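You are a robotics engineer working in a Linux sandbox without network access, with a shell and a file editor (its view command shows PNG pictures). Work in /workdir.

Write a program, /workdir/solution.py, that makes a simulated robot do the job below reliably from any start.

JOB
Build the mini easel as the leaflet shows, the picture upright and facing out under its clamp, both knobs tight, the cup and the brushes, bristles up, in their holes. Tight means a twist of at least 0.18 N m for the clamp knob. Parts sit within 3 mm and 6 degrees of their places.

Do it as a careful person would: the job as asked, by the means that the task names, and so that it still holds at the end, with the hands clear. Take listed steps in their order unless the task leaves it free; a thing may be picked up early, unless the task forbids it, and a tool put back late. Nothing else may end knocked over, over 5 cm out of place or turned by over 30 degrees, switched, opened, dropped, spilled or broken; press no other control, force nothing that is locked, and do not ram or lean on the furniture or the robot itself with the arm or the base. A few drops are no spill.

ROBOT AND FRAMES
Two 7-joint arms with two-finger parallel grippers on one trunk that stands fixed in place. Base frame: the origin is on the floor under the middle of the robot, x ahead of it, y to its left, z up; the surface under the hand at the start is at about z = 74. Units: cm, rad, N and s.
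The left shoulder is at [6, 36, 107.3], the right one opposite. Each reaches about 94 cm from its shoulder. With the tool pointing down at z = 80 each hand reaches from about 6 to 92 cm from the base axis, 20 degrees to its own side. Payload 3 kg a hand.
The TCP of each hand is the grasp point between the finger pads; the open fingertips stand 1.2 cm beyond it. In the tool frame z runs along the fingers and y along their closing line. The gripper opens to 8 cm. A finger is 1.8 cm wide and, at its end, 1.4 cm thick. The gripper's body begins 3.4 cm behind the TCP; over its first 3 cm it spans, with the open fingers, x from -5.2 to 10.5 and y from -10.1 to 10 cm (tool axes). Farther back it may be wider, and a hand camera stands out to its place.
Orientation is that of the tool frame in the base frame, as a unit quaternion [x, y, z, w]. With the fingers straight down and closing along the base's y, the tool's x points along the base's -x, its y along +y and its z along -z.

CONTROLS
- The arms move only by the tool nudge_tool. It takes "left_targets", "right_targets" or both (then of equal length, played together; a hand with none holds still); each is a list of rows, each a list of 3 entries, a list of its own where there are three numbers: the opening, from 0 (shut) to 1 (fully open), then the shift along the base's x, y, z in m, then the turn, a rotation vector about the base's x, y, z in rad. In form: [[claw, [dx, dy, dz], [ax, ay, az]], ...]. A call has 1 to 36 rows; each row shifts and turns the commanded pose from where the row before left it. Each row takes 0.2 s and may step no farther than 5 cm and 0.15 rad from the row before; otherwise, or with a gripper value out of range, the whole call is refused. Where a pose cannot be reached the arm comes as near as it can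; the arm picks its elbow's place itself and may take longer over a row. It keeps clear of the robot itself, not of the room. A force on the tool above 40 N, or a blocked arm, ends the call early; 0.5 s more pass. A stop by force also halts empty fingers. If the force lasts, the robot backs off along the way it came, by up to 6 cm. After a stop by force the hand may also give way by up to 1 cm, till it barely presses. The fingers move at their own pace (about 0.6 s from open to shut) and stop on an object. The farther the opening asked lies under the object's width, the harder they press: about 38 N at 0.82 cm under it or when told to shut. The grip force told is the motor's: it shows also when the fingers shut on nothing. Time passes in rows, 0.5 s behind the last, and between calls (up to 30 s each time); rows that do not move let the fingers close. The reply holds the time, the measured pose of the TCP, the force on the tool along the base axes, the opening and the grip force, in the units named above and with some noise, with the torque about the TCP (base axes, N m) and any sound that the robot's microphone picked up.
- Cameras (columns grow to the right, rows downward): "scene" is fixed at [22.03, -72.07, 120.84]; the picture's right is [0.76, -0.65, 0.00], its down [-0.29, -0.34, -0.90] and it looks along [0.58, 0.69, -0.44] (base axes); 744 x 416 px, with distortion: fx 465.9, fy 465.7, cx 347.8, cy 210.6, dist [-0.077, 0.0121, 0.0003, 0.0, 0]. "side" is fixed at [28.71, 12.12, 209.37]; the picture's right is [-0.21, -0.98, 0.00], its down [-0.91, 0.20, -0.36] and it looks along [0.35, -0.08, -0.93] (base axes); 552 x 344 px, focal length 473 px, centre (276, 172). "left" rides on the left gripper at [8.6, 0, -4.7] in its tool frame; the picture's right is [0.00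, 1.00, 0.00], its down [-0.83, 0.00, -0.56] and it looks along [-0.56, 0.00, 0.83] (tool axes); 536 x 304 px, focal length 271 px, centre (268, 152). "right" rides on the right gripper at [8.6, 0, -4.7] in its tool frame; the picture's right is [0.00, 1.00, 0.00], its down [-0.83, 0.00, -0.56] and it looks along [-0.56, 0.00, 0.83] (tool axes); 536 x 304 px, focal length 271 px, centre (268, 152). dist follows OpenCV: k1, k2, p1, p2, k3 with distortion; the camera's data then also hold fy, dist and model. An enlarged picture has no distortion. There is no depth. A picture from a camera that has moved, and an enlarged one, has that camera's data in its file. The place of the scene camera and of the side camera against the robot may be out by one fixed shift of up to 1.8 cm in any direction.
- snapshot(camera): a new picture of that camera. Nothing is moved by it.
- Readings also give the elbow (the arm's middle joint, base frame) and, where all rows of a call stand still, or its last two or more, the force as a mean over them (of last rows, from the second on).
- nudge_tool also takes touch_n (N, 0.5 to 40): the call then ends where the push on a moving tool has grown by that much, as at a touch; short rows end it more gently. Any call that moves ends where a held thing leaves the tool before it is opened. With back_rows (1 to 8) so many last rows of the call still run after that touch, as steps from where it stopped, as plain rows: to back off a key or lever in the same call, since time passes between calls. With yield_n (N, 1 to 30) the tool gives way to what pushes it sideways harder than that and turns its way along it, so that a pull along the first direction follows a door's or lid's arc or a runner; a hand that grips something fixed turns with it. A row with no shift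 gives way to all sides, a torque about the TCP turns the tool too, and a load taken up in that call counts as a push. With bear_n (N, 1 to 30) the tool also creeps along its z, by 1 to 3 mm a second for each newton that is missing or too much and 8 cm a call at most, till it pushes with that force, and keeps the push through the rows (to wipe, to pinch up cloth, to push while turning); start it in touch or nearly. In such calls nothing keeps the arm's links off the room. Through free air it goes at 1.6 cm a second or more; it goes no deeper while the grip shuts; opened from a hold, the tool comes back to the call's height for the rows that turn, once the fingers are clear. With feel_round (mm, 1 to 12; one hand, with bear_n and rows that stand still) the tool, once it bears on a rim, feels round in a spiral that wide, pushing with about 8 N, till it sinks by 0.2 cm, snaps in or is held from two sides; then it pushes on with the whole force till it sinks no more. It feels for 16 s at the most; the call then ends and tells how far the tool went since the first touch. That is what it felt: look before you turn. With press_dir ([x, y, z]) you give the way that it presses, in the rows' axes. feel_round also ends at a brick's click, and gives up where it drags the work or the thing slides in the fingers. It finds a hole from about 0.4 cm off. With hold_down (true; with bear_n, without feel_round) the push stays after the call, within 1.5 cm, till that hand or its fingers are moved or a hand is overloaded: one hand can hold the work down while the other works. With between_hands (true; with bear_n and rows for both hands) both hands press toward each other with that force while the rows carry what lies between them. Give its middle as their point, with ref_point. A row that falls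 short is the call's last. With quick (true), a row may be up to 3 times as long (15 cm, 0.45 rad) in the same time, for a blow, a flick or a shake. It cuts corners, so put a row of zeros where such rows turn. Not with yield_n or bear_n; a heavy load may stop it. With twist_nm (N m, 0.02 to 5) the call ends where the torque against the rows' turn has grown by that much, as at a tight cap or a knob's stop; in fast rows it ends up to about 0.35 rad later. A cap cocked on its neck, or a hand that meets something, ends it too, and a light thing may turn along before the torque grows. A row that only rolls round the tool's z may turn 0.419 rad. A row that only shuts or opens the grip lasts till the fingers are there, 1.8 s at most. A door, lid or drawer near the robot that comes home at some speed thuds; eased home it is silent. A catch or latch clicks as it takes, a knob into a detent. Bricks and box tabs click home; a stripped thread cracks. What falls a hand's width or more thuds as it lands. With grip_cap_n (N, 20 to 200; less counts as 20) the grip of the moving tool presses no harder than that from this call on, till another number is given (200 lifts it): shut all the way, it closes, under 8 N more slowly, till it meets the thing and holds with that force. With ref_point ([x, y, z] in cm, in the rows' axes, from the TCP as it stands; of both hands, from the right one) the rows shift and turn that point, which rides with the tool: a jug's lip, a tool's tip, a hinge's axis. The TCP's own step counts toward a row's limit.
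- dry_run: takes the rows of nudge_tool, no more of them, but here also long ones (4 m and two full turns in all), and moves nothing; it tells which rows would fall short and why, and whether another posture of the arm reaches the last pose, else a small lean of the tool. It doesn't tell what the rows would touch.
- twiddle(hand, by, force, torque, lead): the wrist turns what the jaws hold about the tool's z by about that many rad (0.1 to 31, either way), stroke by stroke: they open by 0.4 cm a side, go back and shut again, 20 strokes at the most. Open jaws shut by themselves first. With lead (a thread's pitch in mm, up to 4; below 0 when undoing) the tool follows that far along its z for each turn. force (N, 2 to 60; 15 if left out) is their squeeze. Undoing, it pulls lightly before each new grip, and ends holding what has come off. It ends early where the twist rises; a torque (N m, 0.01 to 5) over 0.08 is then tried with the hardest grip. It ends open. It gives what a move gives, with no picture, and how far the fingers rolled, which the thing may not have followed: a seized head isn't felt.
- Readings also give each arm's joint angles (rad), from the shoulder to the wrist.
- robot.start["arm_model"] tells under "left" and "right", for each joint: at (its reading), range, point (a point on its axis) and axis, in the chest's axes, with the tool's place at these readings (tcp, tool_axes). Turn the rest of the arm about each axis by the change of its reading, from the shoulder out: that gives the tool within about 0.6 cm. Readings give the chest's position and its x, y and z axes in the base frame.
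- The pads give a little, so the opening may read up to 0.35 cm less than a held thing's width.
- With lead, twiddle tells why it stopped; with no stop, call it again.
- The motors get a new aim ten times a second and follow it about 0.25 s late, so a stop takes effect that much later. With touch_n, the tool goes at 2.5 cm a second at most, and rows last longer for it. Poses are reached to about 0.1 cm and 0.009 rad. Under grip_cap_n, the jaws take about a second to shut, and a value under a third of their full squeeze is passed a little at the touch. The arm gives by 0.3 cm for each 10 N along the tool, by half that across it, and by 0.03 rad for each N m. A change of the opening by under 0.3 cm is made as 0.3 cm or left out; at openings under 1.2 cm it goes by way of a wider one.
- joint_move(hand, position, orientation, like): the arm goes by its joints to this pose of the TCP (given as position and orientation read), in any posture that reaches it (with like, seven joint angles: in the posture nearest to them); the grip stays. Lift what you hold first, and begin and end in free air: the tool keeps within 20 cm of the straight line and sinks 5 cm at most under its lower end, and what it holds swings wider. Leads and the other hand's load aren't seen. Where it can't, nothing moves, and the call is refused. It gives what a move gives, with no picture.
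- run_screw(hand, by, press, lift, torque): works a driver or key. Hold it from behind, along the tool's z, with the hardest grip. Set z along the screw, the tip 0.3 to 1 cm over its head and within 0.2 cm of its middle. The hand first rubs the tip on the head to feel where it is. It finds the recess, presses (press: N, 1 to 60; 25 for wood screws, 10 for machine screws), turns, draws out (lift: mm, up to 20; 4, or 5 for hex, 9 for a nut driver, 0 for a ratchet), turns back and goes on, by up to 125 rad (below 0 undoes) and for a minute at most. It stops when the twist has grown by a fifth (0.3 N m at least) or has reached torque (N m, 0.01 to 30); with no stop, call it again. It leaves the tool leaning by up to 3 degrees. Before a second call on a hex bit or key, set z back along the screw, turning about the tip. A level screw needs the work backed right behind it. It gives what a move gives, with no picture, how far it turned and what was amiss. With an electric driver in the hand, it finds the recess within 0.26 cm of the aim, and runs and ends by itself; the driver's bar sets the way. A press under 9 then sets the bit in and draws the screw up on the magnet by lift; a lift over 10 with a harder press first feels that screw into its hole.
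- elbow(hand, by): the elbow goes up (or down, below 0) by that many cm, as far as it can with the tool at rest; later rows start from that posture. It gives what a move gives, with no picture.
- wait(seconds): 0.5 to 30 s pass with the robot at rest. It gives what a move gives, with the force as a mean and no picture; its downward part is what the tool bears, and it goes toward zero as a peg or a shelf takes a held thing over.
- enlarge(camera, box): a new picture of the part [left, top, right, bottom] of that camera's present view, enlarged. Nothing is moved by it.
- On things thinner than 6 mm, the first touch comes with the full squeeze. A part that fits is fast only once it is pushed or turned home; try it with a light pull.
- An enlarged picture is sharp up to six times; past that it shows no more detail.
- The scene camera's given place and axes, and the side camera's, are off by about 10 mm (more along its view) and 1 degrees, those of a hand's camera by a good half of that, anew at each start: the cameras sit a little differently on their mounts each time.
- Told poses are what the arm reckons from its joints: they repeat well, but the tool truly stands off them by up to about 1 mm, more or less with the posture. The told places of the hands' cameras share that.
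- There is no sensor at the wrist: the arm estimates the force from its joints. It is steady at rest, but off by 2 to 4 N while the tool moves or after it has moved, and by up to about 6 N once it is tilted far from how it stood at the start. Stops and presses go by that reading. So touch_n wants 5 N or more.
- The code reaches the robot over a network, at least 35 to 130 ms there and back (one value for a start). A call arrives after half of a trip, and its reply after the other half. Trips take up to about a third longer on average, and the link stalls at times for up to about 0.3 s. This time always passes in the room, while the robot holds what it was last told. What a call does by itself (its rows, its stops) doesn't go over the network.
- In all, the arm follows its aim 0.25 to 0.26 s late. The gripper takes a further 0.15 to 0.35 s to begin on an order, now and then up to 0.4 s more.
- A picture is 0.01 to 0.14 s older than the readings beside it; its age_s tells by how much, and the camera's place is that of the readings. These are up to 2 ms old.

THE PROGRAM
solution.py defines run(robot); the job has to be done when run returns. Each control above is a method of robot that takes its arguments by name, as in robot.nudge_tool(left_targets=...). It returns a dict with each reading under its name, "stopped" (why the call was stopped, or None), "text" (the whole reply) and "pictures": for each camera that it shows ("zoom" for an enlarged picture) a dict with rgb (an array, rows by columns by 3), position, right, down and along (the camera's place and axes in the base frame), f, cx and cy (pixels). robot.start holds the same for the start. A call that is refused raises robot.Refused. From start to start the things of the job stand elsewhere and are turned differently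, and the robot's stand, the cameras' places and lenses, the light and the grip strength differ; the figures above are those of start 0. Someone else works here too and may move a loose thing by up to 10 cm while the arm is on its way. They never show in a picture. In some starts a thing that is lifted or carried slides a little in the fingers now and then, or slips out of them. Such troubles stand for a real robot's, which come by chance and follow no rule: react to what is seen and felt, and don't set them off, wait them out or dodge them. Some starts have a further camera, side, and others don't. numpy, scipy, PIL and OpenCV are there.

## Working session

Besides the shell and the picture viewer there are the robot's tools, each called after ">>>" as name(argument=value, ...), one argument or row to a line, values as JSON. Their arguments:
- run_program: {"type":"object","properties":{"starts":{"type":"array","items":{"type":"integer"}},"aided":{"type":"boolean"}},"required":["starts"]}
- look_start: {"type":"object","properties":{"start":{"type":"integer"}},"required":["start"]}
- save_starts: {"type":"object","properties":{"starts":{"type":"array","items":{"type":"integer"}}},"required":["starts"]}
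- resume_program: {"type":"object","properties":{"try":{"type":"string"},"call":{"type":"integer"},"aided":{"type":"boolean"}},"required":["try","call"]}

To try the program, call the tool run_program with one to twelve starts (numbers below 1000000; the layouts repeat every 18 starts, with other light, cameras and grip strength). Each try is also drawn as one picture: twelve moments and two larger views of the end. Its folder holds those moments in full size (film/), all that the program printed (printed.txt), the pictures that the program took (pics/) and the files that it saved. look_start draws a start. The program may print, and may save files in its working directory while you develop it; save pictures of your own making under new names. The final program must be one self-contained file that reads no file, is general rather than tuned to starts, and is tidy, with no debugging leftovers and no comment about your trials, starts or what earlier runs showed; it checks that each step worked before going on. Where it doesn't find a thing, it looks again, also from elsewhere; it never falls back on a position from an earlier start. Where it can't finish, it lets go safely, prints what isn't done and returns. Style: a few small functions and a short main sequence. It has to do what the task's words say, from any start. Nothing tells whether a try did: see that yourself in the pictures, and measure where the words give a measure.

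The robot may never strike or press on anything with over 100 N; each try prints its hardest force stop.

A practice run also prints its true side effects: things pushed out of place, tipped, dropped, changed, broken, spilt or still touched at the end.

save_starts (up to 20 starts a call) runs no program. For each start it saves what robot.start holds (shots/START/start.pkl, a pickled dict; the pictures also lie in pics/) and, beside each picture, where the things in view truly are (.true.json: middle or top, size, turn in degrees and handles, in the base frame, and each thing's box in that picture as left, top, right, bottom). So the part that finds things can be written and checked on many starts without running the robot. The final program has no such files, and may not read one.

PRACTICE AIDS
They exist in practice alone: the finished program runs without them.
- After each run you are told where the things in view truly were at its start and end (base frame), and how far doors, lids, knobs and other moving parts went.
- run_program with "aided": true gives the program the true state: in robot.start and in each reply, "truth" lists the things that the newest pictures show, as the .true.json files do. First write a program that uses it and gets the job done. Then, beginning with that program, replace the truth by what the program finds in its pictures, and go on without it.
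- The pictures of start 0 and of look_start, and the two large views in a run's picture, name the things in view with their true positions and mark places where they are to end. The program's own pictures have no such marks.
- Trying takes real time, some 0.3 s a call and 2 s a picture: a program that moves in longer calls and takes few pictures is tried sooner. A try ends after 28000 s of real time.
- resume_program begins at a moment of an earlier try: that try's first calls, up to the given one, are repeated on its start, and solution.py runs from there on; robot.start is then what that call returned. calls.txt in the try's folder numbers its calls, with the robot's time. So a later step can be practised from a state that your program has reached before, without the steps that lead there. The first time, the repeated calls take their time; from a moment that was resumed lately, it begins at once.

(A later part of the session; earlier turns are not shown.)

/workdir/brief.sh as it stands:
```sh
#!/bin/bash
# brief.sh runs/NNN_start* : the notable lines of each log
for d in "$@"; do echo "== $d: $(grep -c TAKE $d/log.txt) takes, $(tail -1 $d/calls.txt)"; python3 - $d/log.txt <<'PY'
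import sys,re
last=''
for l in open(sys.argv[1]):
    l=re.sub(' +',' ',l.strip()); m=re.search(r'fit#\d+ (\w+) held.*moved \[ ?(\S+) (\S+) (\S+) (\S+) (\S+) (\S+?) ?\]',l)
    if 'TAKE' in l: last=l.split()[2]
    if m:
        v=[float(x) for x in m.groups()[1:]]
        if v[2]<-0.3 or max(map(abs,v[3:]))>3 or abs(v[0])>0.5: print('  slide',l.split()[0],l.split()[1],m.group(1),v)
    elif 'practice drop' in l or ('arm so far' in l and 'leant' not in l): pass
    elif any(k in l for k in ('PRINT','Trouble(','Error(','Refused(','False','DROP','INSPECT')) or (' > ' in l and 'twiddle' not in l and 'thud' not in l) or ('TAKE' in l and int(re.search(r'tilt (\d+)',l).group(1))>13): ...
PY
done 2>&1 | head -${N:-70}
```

>>> run_program(
  starts=[69,70,71,72,73,74,75,76,77,78],
  aided=true,
)

```text
start 69: the program ran to its end; ended at 3098 s after 1868 calls; force stops 0; side effects: easel ledge was dropped, not set down; easel clamp was dropped, not set down; picture: runs/049_start69/film.png
truly, at the start (base frame, cm): easel base middle [65.7, 6.6, 76.7], turned 79.0 degrees; easel post middle [59.9, 39.0, 85.7], turned -67.0 degrees; spacer block middle [45.7, -4.5, 75.1], turned -20.0 degrees; stubby brush middle [64.0, 29.3, 81.1], turned -67.0 degrees; easel post middle [62.1, 33.9, 85.7], turned -67.0 degrees; spacer block middle [51.5, 15.0, 75.1], turned 6.0 degrees; stubby brush middle [65.8, 25.2, 81.1], turned -67.0 degrees; canvas ledge middle [40.9, 36.4, 74.9], turned 96.0 degrees; posy canvas middle [67.3, -21.7, 80.1], turned -114.0 degrees; canvas clamp middle [52.9, -22.7, 74.8], turned 108.0 degrees; top rail middle [40.8, -26.1, 74.6], turned -116.0 degrees; dipping cup middle [37.2, -6.0, 76.4], turned 176.0 degrees; clamp knob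 middle [44.2, 1.2, 74.9], turned 131.0 degrees; clamp knob middle [72.4, -9.7, 74.9], turned -115.0 degrees; canvas holder middle [67.3, -21.7, 75.3], turned -114.0 degrees
truly, at the end (base frame, cm): easel base middle [58.1, -0.3, 76.7], turned -90.0 degrees; easel post middle [62.8, -6.3, 86.8], turned 179.0 degrees; spacer block middle [61.7, -6.3, 80.2], turned 0.0 degrees; stubby brush middle [55.7, 7.9, 82.0], turned -45.0 degrees; easel post middle [62.8, 5.7, 86.8], turned 178.0 degrees; spacer block middle [61.7, 5.7, 80.2], turned 90.0 degrees; stubby brush middle [52.1, 3.2, 82.1], turned 37.0 degrees; canvas ledge middle [61.1, -0.3, 82.4], turned -90.0 degrees; posy canvas middle [61.4, -0.4, 88.2], turned -90.0 degrees; canvas clamp middle [63.2, -0.4, 93.8], turned -90.0 degrees; top rail middle [64.7, -0.3, 96.6], turned -90.0 degrees; dipping cup middle [52.1, -6.5, 77.8], turned -161.0 degrees; clamp knob middle [64.8, 5.7, 98.2], turned -22.0 degrees; clamp knob middle [64.8, -6.3, 98.2], turned 135.0 degrees

start 70: the program ran to its end; ended at 1100 s after 713 calls; force stops 0; side effects: none; picture: runs/049_start70/film.png
truly, at the start (base frame, cm): easel base middle [63.6, 5.6, 76.7], turned 18.0 degrees; easel post middle [74.1, 35.7, 85.7], turned -51.0 degrees; spacer block middle [50.5, 29.2, 75.1], turned 176.0 degrees; stubby brush middle [80.6, 27.5, 81.1], turned -51.0 degrees; easel post middle [77.5, 31.4, 85.7], turned -51.0 degrees; spacer block middle [51.9, 22.4, 75.1], turned -90.0 degrees; stubby brush middle [83.5, 24.0, 81.1], turned -51.0 degrees; canvas ledge middle [57.8, 45.5, 74.9], turned -161.0 degrees; posy canvas middle [71.3, -17.4, 80.1], turned -109.0 degrees; canvas clamp middle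 [61.3, -26.9, 74.8], turned -89.0 degrees; top rail middle [54.0, -21.5, 74.6], turned -99.0 degrees; dipping cup middle [44.3, 7.2, 76.4], turned 167.0 degrees; clamp knob middle [46.9, -10.6, 74.9], turned -117.0 degrees; clamp knob middle [53.8, 35.0, 74.9], turned -171.0 degrees; canvas holder middle [71.3, -17.4, 75.3], turned -109.0 degrees
truly, at the end (base frame, cm): easel base middle [57.9, 3.9, 76.7], turned -89.0 degrees; easel post middle [62.8, -2.0, 86.8], turned 1.0 degrees; spacer block middle [61.4, 9.9, 80.2], turned -89.0 degrees; stubby brush middle [80.6, 27.5, 81.1], turned -51.0 degrees; easel post middle [62.6, 9.9, 86.8], turned -179.0 degrees; spacer block middle [61.6, -2.1, 80.2], turned -179.0 degrees; stubby brush middle [83.5, 24.0, 81.1], turned -51.0 degrees; canvas ledge middle [59.9, 14.2, 78.7], turned -158.0 degrees; posy canvas middle [71.3, -17.4, 80.1], turned -109.0 degrees; canvas clamp middle [61.3, -26.9, 74.8], turned -89.0 degrees; top rail middle [54.0, -21.5, 74.6], turned -99.0 degrees; dipping cup middle [44.3, 7.2, 76.4], turned 167.0 degrees; clamp knob middle [46.9, -10.6, 74.9], turned -117.0 degrees; clamp knob middle [53.8, 35.0, 74.9], turned -171.0 degrees
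RuntimeError: Trying again: no hand can bring the ledge to its place.

start 71: the program ran to its end; ended at 6009 s after 3300 calls; force stops 0; side effects: none; picture: runs/049_start71/film.png
truly, at the start (base frame, cm): easel base middle [70.2, 7.7, 76.7], turned 174.0 degrees; easel post middle [64.2, 40.8, 85.7], turned -112.0 degrees; spacer block middle [35.6, 14.6, 75.1], turned -93.0 degrees; stubby brush middle [60.3, 31.1, 81.1], turned -112.0 degrees; easel post middle [62.2, 35.7, 85.7], turned -112.0 degrees; spacer block middle [33.5, 24.1, 75.1], turned 60.0 degrees; stubby brush middle [58.6, 26.9, 81.1], turned -112.0 degrees; canvas ledge middle [48.1, 13.8, 74.9], turned 19.0 degrees; posy canvas middle [60.7, -28.2, 80.1], turned -98.0 degrees; canvas clamp middle [48.2, -35.4, 74.8], turned 79.0 degrees; top rail middle [42.2, -15.0, 74.6], turned 97.0 degrees; dipping cup middle [51.6, -7.9, 76.4], turned -145.0 degrees; clamp knob middle [34.6, -17.8, 74.9], turned 85.0 degrees; clamp knob middle [40.2, -0.8, 74.9], turned 86.0 degrees; canvas holder middle [60.7, -28.2, 75.3], turned -98.0 degrees; parts holder middle [61.4, 33.9, 75.5], turned -112.0 degrees
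truly, at the end (base frame, cm): easel base middle [54.0, 8.1, 76.7], turned -91.0 degrees; easel post middle [58.7, 2.1, 86.8], turned 89.0 degrees; spacer block middle [57.5, 2.1, 80.2], turned -91.0 degrees; stubby brush middle [62.2, 28.4, 81.2], turned -118.0 degrees; easel post middle [58.8, 14.1, 86.8], turned 179.0 degrees; spacer block middle [57.6, 14.1, 80.2], turned 90.0 degrees; stubby brush middle [60.1, 24.3, 81.2], turned -116.0 degrees; canvas ledge middle [57.0, 8.1, 82.4], turned -90.0 degrees; posy canvas middle [57.4, 8.1, 88.2], turned -90.0 degrees; canvas clamp middle [59.2, 8.1, 93.8], turned -90.0 degrees; top rail middle [60.7, 8.1, 96.7], turned 90.0 degrees; dipping cup middle [11.8, -13.4, 7.0], turned -164.0 degrees; clamp knob middle [60.8, 2.1, 98.2], turned 40.0 degrees; clamp knob middle [60.9, 14.1, 98.2], turned -34.0 degrees; parts holder middle [63.1, 31.1, 75.5], turned -118.0 degrees
RuntimeError: Trying again: the cup cannot be found.

start 72: the program ran to its end; ended at 1037 s after 652 calls; force stops 0; side effects: none; picture: runs/049_start72/film.png
truly, at the start (base frame, cm): easel base middle [85.0, 6.7, 76.7], turned 4.0 degrees; easel post middle [78.6, 37.4, 85.7], turned -68.0 degrees; spacer block middle [50.3, 4.9, 75.1], turned 69.0 degrees; stubby brush middle [82.4, 27.7, 81.1], turned -68.0 degrees; easel post middle [80.6, 32.3, 85.7], turned -68.0 degrees; spacer block middle [64.6, 17.3, 75.1], turned -166.0 degrees; stubby brush middle [84.1, 23.5, 81.1], turned -68.0 degrees; canvas ledge middle [59.7, 26.5, 74.9], turned 179.0 degrees; posy canvas middle [81.3, -22.3, 80.1], turned -74.0 degrees; canvas clamp middle [71.4, -20.0, 74.8], turned -87.0 degrees; top rail middle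 [55.1, -31.3, 74.6], turned -51.0 degrees; dipping cup middle [53.6, -11.9, 76.4], turned -126.0 degrees; clamp knob middle [61.3, -13.4, 74.9], turned 86.0 degrees; clamp knob middle [67.4, -4.1, 74.9], turned 20.0 degrees; parts holder middle [81.3, 30.4, 75.5], turned -68.0 degrees; canvas holder middle [81.3, -22.3, 75.3], turned -74.0 degrees
truly, at the end (base frame, cm): easel base middle [58.0, -0.2, 76.7], turned -90.0 degrees; easel post middle [62.8, -6.2, 86.8], turned 0.0 degrees; spacer block middle [57.0, 2.6, 76.5], turned -118.0 degrees; stubby brush middle [82.4, 27.7, 81.1], turned -68.0 degrees; easel post middle [62.9, 5.8, 86.8], turned 180.0 degrees; spacer block middle [61.7, 5.8, 80.2], turned -90.0 degrees; stubby brush middle [84.1, 23.5, 81.1], turned -68.0 degrees; canvas ledge middle [59.7, 26.5, 74.9], turned 179.0 degrees; posy canvas middle [81.3, -22.3, 80.1], turned -74.0 degrees; canvas clamp middle [71.4, -20.0, 74.8], turned -87.0 degrees; top rail middle [55.1, -31.3, 74.6], turned -51.0 degrees; dipping cup middle [57.8, -52.0, 76.4], turned 173.0 degrees; clamp knob middle [74.1, -40.2, 74.9], turned 91.0 degrees; clamp knob middle [74.1, 52.1, 74.9], turned 20.0 degrees
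RuntimeError: Trying again: no hand can bring the spacer to its place.

start 73: the program ran to its end; ended at 2083 s after 1320 calls; force stops 0; side effects: none; picture: runs/049_start73/film.png
truly, at the start (base frame, cm): easel base middle [63.1, -3.7, 76.7], turned -99.0 degrees; easel post middle [80.0, 26.8, 85.7], turned -79.0 degrees; spacer block middle [49.6, 21.6, 75.1], turned -61.0 degrees; stubby brush middle [81.9, 16.5, 81.1], turned -79.0 degrees; easel post middle [81.0, 21.4, 85.7], turned -79.0 degrees; spacer block middle [48.4, 6.7, 75.1], turned -40.0 degrees; stubby brush middle [82.8, 12.0, 81.1], turned -79.0 degrees; canvas ledge middle [61.0, 20.0, 74.9], turned 56.0 degrees; posy canvas middle [77.4, -29.9, 80.1], turned -95.0 degrees; canvas clamp middle [57.7, -25.8, 74.8], turned -80.0 degrees; top rail middle [45.4, -18.6, 74.6], turned -56.0 degrees; dipping cup middle [79.8, -5.5, 76.4], turned -71.0 degrees; clamp knob middle [47.5, 14.3, 74.9], turned 139.0 degrees; clamp knob middle [43.9, 0.1, 74.9], turned -143.0 degrees; canvas holder middle [77.4, -29.9, 75.3], turned -95.0 degrees; parts holder middle [81.4, 19.4, 75.5], turned -79.0 degrees
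truly, at the end (base frame, cm): easel base middle [58.0, -4.0, 76.7], turned -90.0 degrees; easel post middle [62.8, -10.0, 86.8], turned 180.0 degrees; spacer block middle [61.6, 2.0, 80.2], turned -90.0 degrees; stubby brush middle [81.9, 16.5, 81.1], turned -79.0 degrees; easel post middle [62.8, 2.0, 86.8], turned -90.0 degrees; spacer block middle [61.6, -10.0, 80.2], turned 0.0 degrees; stubby brush middle [82.8, 12.0, 81.1], turned -79.0 degrees; canvas ledge middle [61.0, -4.1, 82.4], turned -90.0 degrees; posy canvas middle [61.3, -4.1, 88.2], turned -91.0 degrees; canvas clamp middle [63.2, -4.0, 93.8], turned -89.0 degrees; top rail middle [46.8, -24.1, 74.6], turned -56.0 degrees; dipping cup middle [77.9, -52.1, 76.4], turned -102.0 degrees; clamp knob middle [47.5, 14.3, 74.9], turned 139.0 degrees; clamp knob middle [43.9, 0.1, 74.9], turned -143.0 degrees; canvas holder middle [77.4, -29.9, 75.3], turned -95.0 degrees; easel leaflet middle [96.2, -18.4, 87.3], turned -84.0 degrees
RuntimeError: Trying again: no hand can bring the rail to its place.

start 74: the program ran to its end; ended at 2908 s after 1554 calls; force stops 0; side effects: none; picture: runs/049_start74/film.png
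truly, at the start (base frame, cm): easel base middle [49.4, 8.3, 76.7], turned -85.0 degrees; easel post middle [57.6, 44.0, 85.7], turned -76.0 degrees; spacer block middle [34.4, -4.3, 75.1], turned -88.0 degrees; stubby brush middle [60.1, 33.8, 81.1], turned -76.0 degrees; easel post middle [58.9, 38.7, 85.7], turned -76.0 degrees; spacer block middle [66.0, 19.7, 75.1], turned -120.0 degrees; stubby brush middle [61.2, 29.5, 81.1], turned -76.0 degrees; canvas ledge middle [41.3, 34.8, 74.9], turned 171.0 degrees; posy canvas middle [61.0, -20.9, 80.1], turned -89.0 degrees; canvas clamp middle [47.6, -19.2, 74.8], turned -116.0 degrees; top rail middle [32.4, -20.9, 74.6], turned 128.0 degrees; dipping cup middle [36.2, 25.8, 76.4], turned 90.0 degrees; clamp knob middle [63.6, 1.3, 74.9], turned -50.0 degrees; clamp knob middle [64.9, -5.0, 74.9], turned 171.0 degrees; easel leaflet middle [81.0, -24.7, 87.3], turned -97.0 degrees; canvas holder middle [61.0, -20.9, 75.3], turned -89.0 degrees
truly, at the end (base frame, cm): easel base middle [58.4, 3.7, 76.7], turned -91.0 degrees; easel post middle [63.0, -2.4, 86.8], turned 0.0 degrees; spacer block middle [61.8, -2.4, 80.2], turned -1.0 degrees; stubby brush middle [52.6, 11.8, 82.1], turned 179.0 degrees; easel post middle [63.3, 9.6, 86.8], turned 179.0 degrees; spacer block middle [62.1, 9.6, 80.2], turned -1.0 degrees; stubby brush middle [52.5, 7.3, 82.1], turned 28.0 degrees; canvas ledge middle [61.3, 3.7, 82.4], turned -91.0 degrees; posy canvas middle [61.8, 3.7, 88.2], turned -91.0 degrees; canvas clamp middle [63.6, 3.6, 93.8], turned -91.0 degrees; top rail middle [65.1, 3.5, 96.6], turned 89.0 degrees; dipping cup middle [52.3, -2.4, 77.8], turned 118.0 degrees; clamp knob middle [65.4, 9.6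, 98.2], turned 148.0 degrees; clamp knob middle [65.1, -2.5, 98.2], turned -174.0 degrees; parts holder middle [59.4, 36.7, 75.5], turned -76.0 degrees

start 75: the program ran to its end; ended at 3122 s after 1756 calls; force stops 0; side effects: easel clamp on the floor; picture: runs/049_start75/film.png
truly, at the start (base frame, cm): easel base middle [62.2, -11.7, 76.7], turned 16.0 degrees; easel post middle [66.1, 27.4, 85.7], turned -88.0 degrees; spacer block middle [39.3, 19.2, 75.1], turned -116.0 degrees; stubby brush middle [66.4, 16.9, 81.1], turned -88.0 degrees; easel post middle [66.3, 21.9, 85.7], turned -88.0 degrees; spacer block middle [44.0, 8.9, 75.1], turned 153.0 degrees; stubby brush middle [66.6, 12.4, 81.1], turned -88.0 degrees; canvas ledge middle [44.4, 34.7, 74.9], turned -96.0 degrees; posy canvas middle [68.6, -36.6, 80.1], turned -94.0 degrees; canvas clamp middle [56.9, -34.8, 74.8], turned -93.0 degrees; top rail middle [40.2, -33.8, 74.6], turned 71.0 degrees; dipping cup middle [44.4, -0.2, 76.4], turned -89.0 degrees; clamp knob middle [82.1, -4.9, 74.9], turned 96.0 degrees; clamp knob middle [49.7, 10.1, 74.9], turned 83.0 degrees; parts holder middle [66.4, 19.9, 75.5], turned -88.0 degrees; canvas holder middle [68.6, -36.6, 75.3], turned -94.0 degrees
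truly, at the end (base frame, cm): easel base middle [58.0, -8.1, 76.7], turned -90.0 degrees; easel post middle [62.9, -14.1, 86.8], turned -90.0 degrees; spacer block middle [61.6, -2.1, 80.2], turned 180.0 degrees; stubby brush middle [66.5, 16.9, 81.1], turned -88.0 degrees; easel post middle [62.8, -2.1, 86.8], turned 90.0 degrees; spacer block middle [61.7, -14.1, 80.2], turned -180.0 degrees; stubby brush middle [66.6, 12.4, 81.1], turned -88.0 degrees; canvas ledge middle [61.1, -8.1, 82.4], turned -90.0 degrees; posy canvas middle [61.4, -8.0, 88.2], turned -89.0 degrees; canvas clamp middle [17.8, -32.5, 0.8], turned -86.0 degrees; top rail middle [40.2, -33.8, 74.6], turned 71.0 degrees; dipping cup middle [37.8, -8.1, 76.4], turned -149.0 degrees; clamp knob middle [54.2, 20.0, 74.9], turned 54.0 degrees; clamp knob middle [49.7, 10.1, 74.9], turned 83.0 degrees; canvas holder middle [68.6, -36.6, 75.3], turned -94.0 degrees; easel leaflet middle [90.9, -37.7, 87.3], turned -93.0 degrees
RuntimeError: Trying again: the clamp cannot be found.

start 76: the program ran to its end; ended at 1556 s after 955 calls; force stops 0; side effects: none; picture: runs/049_start76/film.png
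truly, at the start (base frame, cm): easel base middle [66.8, 2.5, 76.7], turned 103.0 degrees; easel post middle [71.4, 32.6, 85.7], turned -121.0 degrees; spacer block middle [45.3, 7.3, 75.1], turned 28.0 degrees; stubby brush middle [66.0, 23.5, 81.1], turned -121.0 degrees; easel post middle [68.6, 27.8, 85.7], turned -121.0 degrees; spacer block middle [55.5, 28.5, 75.1], turned 43.0 degrees; stubby brush middle [63.7, 19.7, 81.1], turned -121.0 degrees; canvas ledge middle [47.0, 39.5, 74.9], turned 153.0 degrees; posy canvas middle [65.8, -28.1, 80.1], turned -92.0 degrees; canvas clamp middle [50.6, -27.6, 74.8], turned -5.0 degrees; top rail middle [38.7, -8.8, 74.6], turned 83.0 degrees; dipping cup middle [49.3, 17.5, 76.4], turned -116.0 degrees; clamp knob middle [51.9, -10.3, 74.9], turned 95.0 degrees; clamp knob middle [43.5, 25.4, 74.9], turned -54.0 degrees; parts holder middle [67.6, 26.1, 75.5], turned -121.0 degrees; canvas holder middle [65.8, -28.1, 75.3], turned -92.0 degrees
truly, at the end (base frame, cm): easel base middle [58.0, -3.9, 76.7], turned -90.0 degrees; easel post middle [62.8, -10.0, 86.8], turned -90.0 degrees; spacer block middle [45.3, 7.3, 75.1], turned 28.0 degrees; stubby brush middle [66.0, 23.5, 81.1], turned -121.0 degrees; easel post middle [62.8, 2.1, 86.8], turned 0.0 degrees; spacer block middle [61.3, 14.2, 75.1], turned 61.0 degrees; stubby brush middle [63.7, 19.7, 81.1], turned -121.0 degrees; canvas ledge middle [54.0, 48.0, 74.9], turned 45.0 degrees; posy canvas middle [65.8, -28.1, 80.1], turned -92.0 degrees; canvas clamp middle [50.6, -27.6, 74.8], turned -5.0 degrees; top rail middle [38.7, -8.8, 74.6], turned 83.0 degrees; dipping cup middle [78.1, 11.9, 76.4], turned -116.0 degrees; clamp knob middle [54.0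, -44.0, 74.9], turned 55.0 degrees; clamp knob middle [43.9, 23.5, 74.9], turned -64.0 degrees; parts holder middle [67.6, 26.1, 75.5], turned -121.0 degrees
RuntimeError: Trying again: no hand can bring the spacer to its place.

start 77: the program ran to its end; ended at 1274 s after 724 calls; force stops 0; side effects: none; picture: runs/049_start77/film.png
truly, at the start (base frame, cm): easel base middle [68.0, 18.3, 76.7], turned -178.0 degrees; easel post middle [78.0, 48.1, 85.7], turned -85.0 degrees; spacer block middle [50.3, 17.5, 75.1], turned -108.0 degrees; stubby brush middle [78.9, 37.7, 81.1], turned -85.0 degrees; easel post middle [78.5, 42.7, 85.7], turned -85.0 degrees; spacer block middle [43.7, 36.8, 75.1], turned -141.0 degrees; stubby brush middle [79.3, 33.2, 81.1], turned -85.0 degrees; canvas ledge middle [58.4, 40.4, 74.9], turned 77.0 degrees; posy canvas middle [70.9, -14.9, 80.1], turned -90.0 degrees; canvas clamp middle [61.6, -13.0, 74.8], turned -90.0 degrees; top rail middle [51.1, -22.3, 74.6], turned 99.0 degrees; dipping cup middle [72.1, 4.9, 76.4], turned 64.0 degrees; clamp knob middle [60.0, 4.5, 74.9], turned 83.0 degrees; clamp knob middle [45.5, 29.5, 74.9], turned -157.0 degrees; parts holder middle [78.7, 40.7, 75.5], turned -85.0 degrees; canvas holder middle [70.9, -14.9, 75.3], turned -90.0 degrees
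truly, at the end (base frame, cm): easel base middle [68.0, 18.3, 76.7], turned -178.0 degrees; easel post middle [78.0, 48.1, 85.7], turned -85.0 degrees; spacer block middle [50.3, 17.5, 75.1], turned -108.0 degrees; stubby brush middle [78.9, 37.7, 81.1], turned -85.0 degrees; easel post middle [78.5, 42.7, 85.7], turned -85.0 degrees; spacer block middle [43.7, 36.8, 75.1], turned -141.0 degrees; stubby brush middle [79.3, 33.2, 81.1], turned -85.0 degrees; canvas ledge middle [58.4, 40.4, 74.9], turned 77.0 degrees; posy canvas middle [70.9, -14.9, 80.1], turned -90.0 degrees; canvas clamp middle [61.6, -13.0, 74.8], turned -90.0 degrees; top rail middle [51.1, -22.3, 74.6], turned 99.0 degrees; dipping cup middle [72.1, 4.9, 76.4], turned 64.0 degrees; clamp knob middle [60.0, 4.5, 74.9], turned 83.0 degrees; clamp knob middle [45.5, 29.5, 74.9], turned -157.0 degrees

start 78: the program ran to its end; ended at 2682 s after 1735 calls; force stops 0; side effects: none; picture: runs/049_start78/film.png
truly, at the start (base frame, cm): easel base middle [61.4, 14.6, 76.7], turned -92.0 degrees; easel post middle [69.4, 50.0, 85.7], turned -67.0 degrees; spacer block middle [75.4, 20.5, 75.1], turned -121.0 degrees; stubby brush middle [73.6, 40.4, 81.1], turned -67.0 degrees; easel post middle [71.6, 45.0, 85.7], turned -67.0 degrees; spacer block middle [45.5, 11.7, 75.1], turned -107.0 degrees; stubby brush middle [75.4, 36.3, 81.1], turned -67.0 degrees; canvas ledge middle [45.9, 52.2, 74.9], turned 88.0 degrees; posy canvas middle [67.8, -17.3, 80.1], turned -118.0 degrees; canvas clamp middle [56.9, -15.3, 74.8], turned -90.0 degrees; top rail middle [42.5, -15.8, 74.6], turned 129.0 degrees; dipping cup middle [45.7, -1.1, 76.4], turned 132.0 degrees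; clamp knob middle [42.6, 40.1, 74.9], turned -64.0 degrees; clamp knob middle [59.1, 34.2, 74.9], turned -73.0 degrees; parts holder middle [72.4, 43.1, 75.5], turned -67.0 degrees
truly, at the end (base frame, cm): easel base middle [57.9, 7.9, 76.7], turned -90.0 degrees; easel post middle [62.7, 1.9, 86.8], turned 90.0 degrees; spacer block middle [61.5, 13.9, 80.2], turned -90.0 degrees; stubby brush middle [73.6, 40.4, 81.1], turned -67.0 degrees; easel post middle [62.6, 13.9, 86.8], turned -180.0 degrees; spacer block middle [61.5, 1.9, 80.2], turned -90.0 degrees; stubby brush middle [75.4, 36.3, 81.1], turned -67.0 degrees; canvas ledge middle [60.9, 7.9, 82.4], turned -90.0 degrees; posy canvas middle [61.3, 7.9, 88.2], turned -90.0 degrees; canvas clamp middle [63.2, 7.9, 93.8], turned -90.0 degrees; top rail middle [64.4, 7.9, 96.7], turned 90.0 degrees; dipping cup middle [45.7, -1.1, 76.4], turned 132.0 degrees; clamp knob middle [72.2, 21.8, 74.9], turned 82.0 degrees; clamp knob middle [59.1, 34.2, 74.9], turned -73.0 degrees; parts holder middle [72.4, 43.1, 75.5], turned -67.0 degrees
RuntimeError: Trying again: the knob cannot be found.
```

```bash
cd /workdir; N=70 ./brief.sh runs/049_start69 | cut -c1-200; grep -n "thud" runs/049_start69/log.txt | cut -c1-160
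```

```text
== runs/049_start69: 28 takes, 1868 3097.9 s wait
  [220] DROP post at [ 42.3 9.8 109.3] tilt 9
  [311] INSPECT 30 guesses 6 views [46.81 0.77 76.54] -> post at [47.2 0.1 76.5] tilt 82 [([47.1, 0.2, 76.5], 82)] fits 0.67/474 0.60/342
  [311] HANDOVER False
  [311] TAKE post left merit 0.32 from [45.82 11.23] tilt 82 to [33.56 -0.84 74.8 ] tilt 90 tool z [-0.1 0.16 -0.98] [-0.1 -0.29 -0.95]
  [407] INSPECT 1 guesses 6 views [37.25 9.9 74.81] -> post at [37.5 9.8 74.8] tilt 90 [([37.4, 9.7, 74.8], 90)] fits 0.65/454 0.56/335
  [407] TAKE post left merit 0.84 from [33.84 -0.93] tilt 90 to [51.02 12.17 96.99] tilt 57 tool z [ 0.14 0.43 -0.89] [-0.22 -0.86 -0.47]
  [423] TAKE post right merit 1.00 from [51.02 12.17] tilt 57 to [60.63 -6.1 75.56] tilt 10 tool z [-0.06 0.84 -0.54] [-0.17 -0. -0.98]
  [605] DROP ledge at [40.9 36.5 89.2] tilt 0
  [696] INSPECT 1 guesses 6 views [40.87 36.47 74.94] -> ledge at [40.8 36.4 74.9] tilt 0 [([40.8, 36.3, 74.9], 0)] fits 0.59/436 0.49/264
  [785] DROP clamp at [ 54.1 -20.6 105.6] tilt 1
  [873] INSPECT 30 guesses 6 views [ 52.6 -20.07 75.23] -> clamp at [ 52.8 -20. 74.8] tilt 0 [([52.7, -20.0, 74.8], 0)] fits 0.57/430 0.52/352
  [956] DROP knob at [ 44.1 1.3 100.5] tilt 0
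  [1047] INSPECT 1 guesses 6 views [44.16 1.25 74.95] -> knob at [44.2 1.3 75. ] tilt 0 [([44.1, 1.2, 74.9], 0)] fits 0.51/177 0.25/-39
  [1107] DROP knob at [ 65.8 -40. 81.5] tilt 0
  [1198] INSPECT 1 guesses 6 views [ 65.96 -40.03 74.95] -> knob at [ 65.9 -39.9 75. ] tilt 0 [([65.9, -39.9, 74.9], 0)] fits 0.52/181 0.26/-31
  [1258] DROP cup at [43.7 -6.2 82. ] tilt 0
  [1349] INSPECT 7 guesses 6 views [45.52 -6.53 77.03] -> cup at [45.4 -6.4 76.4] tilt 0 [([45.4, -6.5, 76.4], 0)] fits 0.93/503 0.20/-95
  [1391] DROP brush at [56.2 14.9 86.6] tilt 0
  [1479] INSPECT 30 guesses 6 views [52.08 11.53 78.14] -> brush at [52.2 10.6 77.5] tilt 63 [([52.1, 10.9, 77.4], 63)] fits 0.80/277 0.53/126
  [1479] TAKE brush left merit 0.84 from [52.75 16.79] tilt 63 to [ 41.99 7.03 109.33] tilt 51 tool z [-0.03 -0.31 -0.95] [ 0.35 -0.46 -0.81]
  [1494] TAKE brush right merit 1.00 from [41.99 7.03] tilt 51 to [52.36 7.67 75.43] tilt 0 tool z [ 0. 0.77 -0.63] [ 0. 0. -1.]
  [1514] PRINT Trying again: the right hand did not arrive: stopped in row 20 (right hand): the held thing left the tool; the commanded pose is now the measured one.
  [1599] INSPECT 20 guesses 6 views [46.03 -5.49 74.78] -> brush at [46.2 -6. 74.6] tilt 90 [([46.1, -5.8, 74.6], 90)] fits 0.92/341 0.64/190
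  [1599] TAKE brush left merit 0.54 from [44.11 0.6 ] tilt 90 to [ 44.1 5.99 107.97] tilt 57 tool z [-0. 0. -1.] [-0.45 -0.46 -0.77]
  [1611] TAKE brush right merit 1.00 from [44.1 5.99] tilt 57 to [52.21 7.61 75.43] tilt 0 tool z [ 0.08 0.84 -0.54] [ 0. 0. -1.]
  slide [1670] fit#109 brush [-0.03, -0.03, -1.78, -0.08, 0.02, -0.0]
  slide [1738] fit#112 brush [-0.34, -0.01, -0.6, 0.01, 0.57, 0.0]
  [1770] PRINT Trying again: the right hand did not arrive: out of reach.
35:[221]    > nudge_tool {}  ['heard: thud']
96:[529]    > nudge_tool {}  ['heard: thud']
120:[586]    > nudge_tool {}  ['heard: thud']
130:[606]    > nudge_tool {}  ['heard: thud']
150:[728]    > nudge_tool {}  ['heard: thud']
178:[786]    > nudge_tool {}  ['heard: thud']
223:[957]    > nudge_tool {}  ['heard: thud']
333:[1514]    > nudge_tool {} stopped in row 20 (right hand): the held thing left the tool; the commanded pose is now the measured one ['heard: thud']
```

```bash
cd /workdir; for d in runs/042_* runs/049_*; do echo "$d: $(grep DROP $d/log.txt | sed -E 's/.*DROP (\w+) at \[ *\S+ +\S+ +(\S+ ?)\].*/\1 \2/' | tr '\n' ',')"; done; grep -A12 "DROP ledge" runs/049_start69/log.txt | cut -c1-170 | head -5;  sed -n 140,152p runs/049_start69/log.txt | cut -c1-170; tail -22 runs/049_start69/log.txt | cut -c1-170
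```

```text
runs/042_start14: post 92.36,post 102.4 ,spacer 101.31,
runs/042_start15: post 101.61,post 102.35,spacer 101.14,spacer 101.16,ledge 106.31,clamp 82.36,
runs/042_start3: spacer 101.1 ,rail 105.5 ,knob 100.94,knob 100.71,
runs/042_start8: post 92.16,
runs/049_start69: post 109.3,ledge 89.2,clamp 105.6,knob 100.5,knob 81.5,cup 82. ,brush 86.6,
runs/049_start70: base 87.8,spacer 100.5,ledge 106.1,
runs/049_start71: base 82.7,post 116.3,post 98.6,spacer 101.2,ledge 106. ,clamp 105.5,rail 100.6,
runs/049_start72: spacer 106.2,
runs/049_start73: base 82.9,post 110.8,post 91.8,spacer 101. ,
runs/049_start74: base 82.9,post 102.3,spacer 101.1,ledge 106.1,rail 100.6,
runs/049_start75: post 103.2,post 102.3,spacer 101.2,ledge 84.3,clamp 105.6,
runs/049_start76: base 87.4,post 91.9,post 102.4,spacer 101.3,
runs/049_start77: 
runs/049_start78: post 97.4,spacer 89.8,spacer 100.5,rail 84.9,knob 101. ,
[605] DROP ledge at [40.9 36.5 89.2] tilt 0
[606]    > nudge_tool {}  ['heard: thud']
[608] PRINT Trying again: practice drop.
[608] SAVED c608
[608]   clear [('ledge', 0.0), (None, 4.07)] [40.88 36.45 98.19]
[709]   fit#37 ledge held 0.99/104 0.40/16 0.42/21 0.29/-3 0.11/-39 0.04/-64 moved [-0.06  0.03  0.06  0.01  0.05 -0.01] at [40.74 36.26 80.08]
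[714]   fit#38 base  0.97/21 moved [ 0.    0.06  0.01  0.    0.   -0.13] at [57.87 -0.14 74.06]
[715]   fit#39 post  0.79/73 moved [ 0.    0.   -0.    0.04 -0.28 -0.08] at [60.63  5.84 75.84]
[716]   fit#40 post  0.90/84 moved [ 0.    0.01  0.    0.3  -0.03 -0.04] at [60.59 -6.13 75.66]
[716]   tips [-6.17  0.19 22.83] [ 6.16  0.36 22.65]
[720]   fit#41 base  0.00/-0 0.00/-0 moved [ 0.  0.  0. -0. -0. -0.] at [57.87 -0.14 74.06]
[721]   fit#42 post  0.00/-0 0.00/-0 moved [-0.  0.  0.  0.  0. -0.] at [60.63  5.84 75.84]
[723]   bring  [-0.02  0.07  0.09  0.05  0.05  0.07] F [ 0.5 -0.8 -1.1]
[725]   bring  [ 0.02 -0.04 -0.05  0.05  0.05  0.07] F [ 0.4 -2.  -0.2]
[727]   bring  [ 0.03  0.05 -0.08  0.05  0.06 -0.1 ] F [-1.4  1.6  1.3]
[728]    > nudge_tool {}  ['heard: thud']
[733]   fit#43 ledge  0.94/154 moved [-0.01 -0.02 -0.11  0.94  0.12 -0.41] at [60.67 -0.15 81.53]
[733]   SEATED ledge True
[1768]   bring TOUCH [-0.12  0.34  1.11  0.7  -0.57 89.75] F [ 1.8 -0.6 18.5]
[1770] PRINT Trying again: the right hand did not arrive: out of reach.
[1770] SAVED c1770
[1770]   clear [(None, 2.21), (None, 2.1)] [52.2   7.64 94.84]
[1831] found [('base', 58.1, -0.4, -90), ('rack', 63.0, 32.1, -67), ('stand', 67.3, -21.7, -114), ('leaflet', 77.0, -29.5, -90)] missing []
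[1831] SAVED s12_1831
[1832]    TRUE brush [55.7, 7.9, 82.0] yaw -45.0 tilt 51 [77.1, 86.9]
[1832]    TRUE brush [65.8, 25.2, 81.1] yaw -67.0 tilt 0 [74.4, 87.9]
[1832] SAVED s13_1832
[1832] TAKE brush left merit 0.44 from [65.9  25.22] tilt 0 to [52.19  3.11 75.44] tilt 0 tool z [ 0.11 -0.27 -0.96] [ 0.26  0.15 -0.96]
[1837]   fit#115 brush  1.00/52 moved [ 0.04 -0.04  0.    0.03 -0.01 -0.  ] at [65.88 25.16 74.4 ]
[1841]   width 0.93 F [ 0.5  3.2 -1.1]
[1845]   fit#116 brush held 0.92/72 0.82/66 0.70/52 0.59/40 0.50/29 0.46/23 moved [ 0.23  0.04  0.1   0.03 -0.27 -0.01] at [77.99 28.93 88.41]
[1849]   fit#117 base  0.92/191 moved [-0.08 -0.06  0.02  0.    0.    0.12] at [58.07 -0.35 74.07]
[1852]   fit#118 base  0.89/132 moved [ 0.    0.01  0.01  0.   -0.    0.07] at [58.08 -0.35 74.07]
[1854]   bring  [ -0.01   0.01  -0.02   0.23   0.28 119.77] F [0.5 2.1 2.1]
[1856]   bring  [ -0.01  -0.     0.01   0.23   0.28 119.77] F [-0.2  1.9  1.2]
[1858]   bring TOUCH [ -0.02   0.02   0.52   0.33   0.19 119.76] F [-2.   0.9  2.5]
[1864]   fit#119 brush  0.74/35 moved [-0.05 -0.03  0.04 -0.2   0.31  0.  ] at [52.1   3.11 75.51]
[1864]   SEATED brush True
[1865]    TRUE brush [55.7, 7.9, 82.0] yaw -45.0 tilt 51 [77.1, 86.9]
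[1865]    TRUE brush [52.1, 3.2, 82.1] yaw 37.0 tilt 0 [75.4, 88.9]
```

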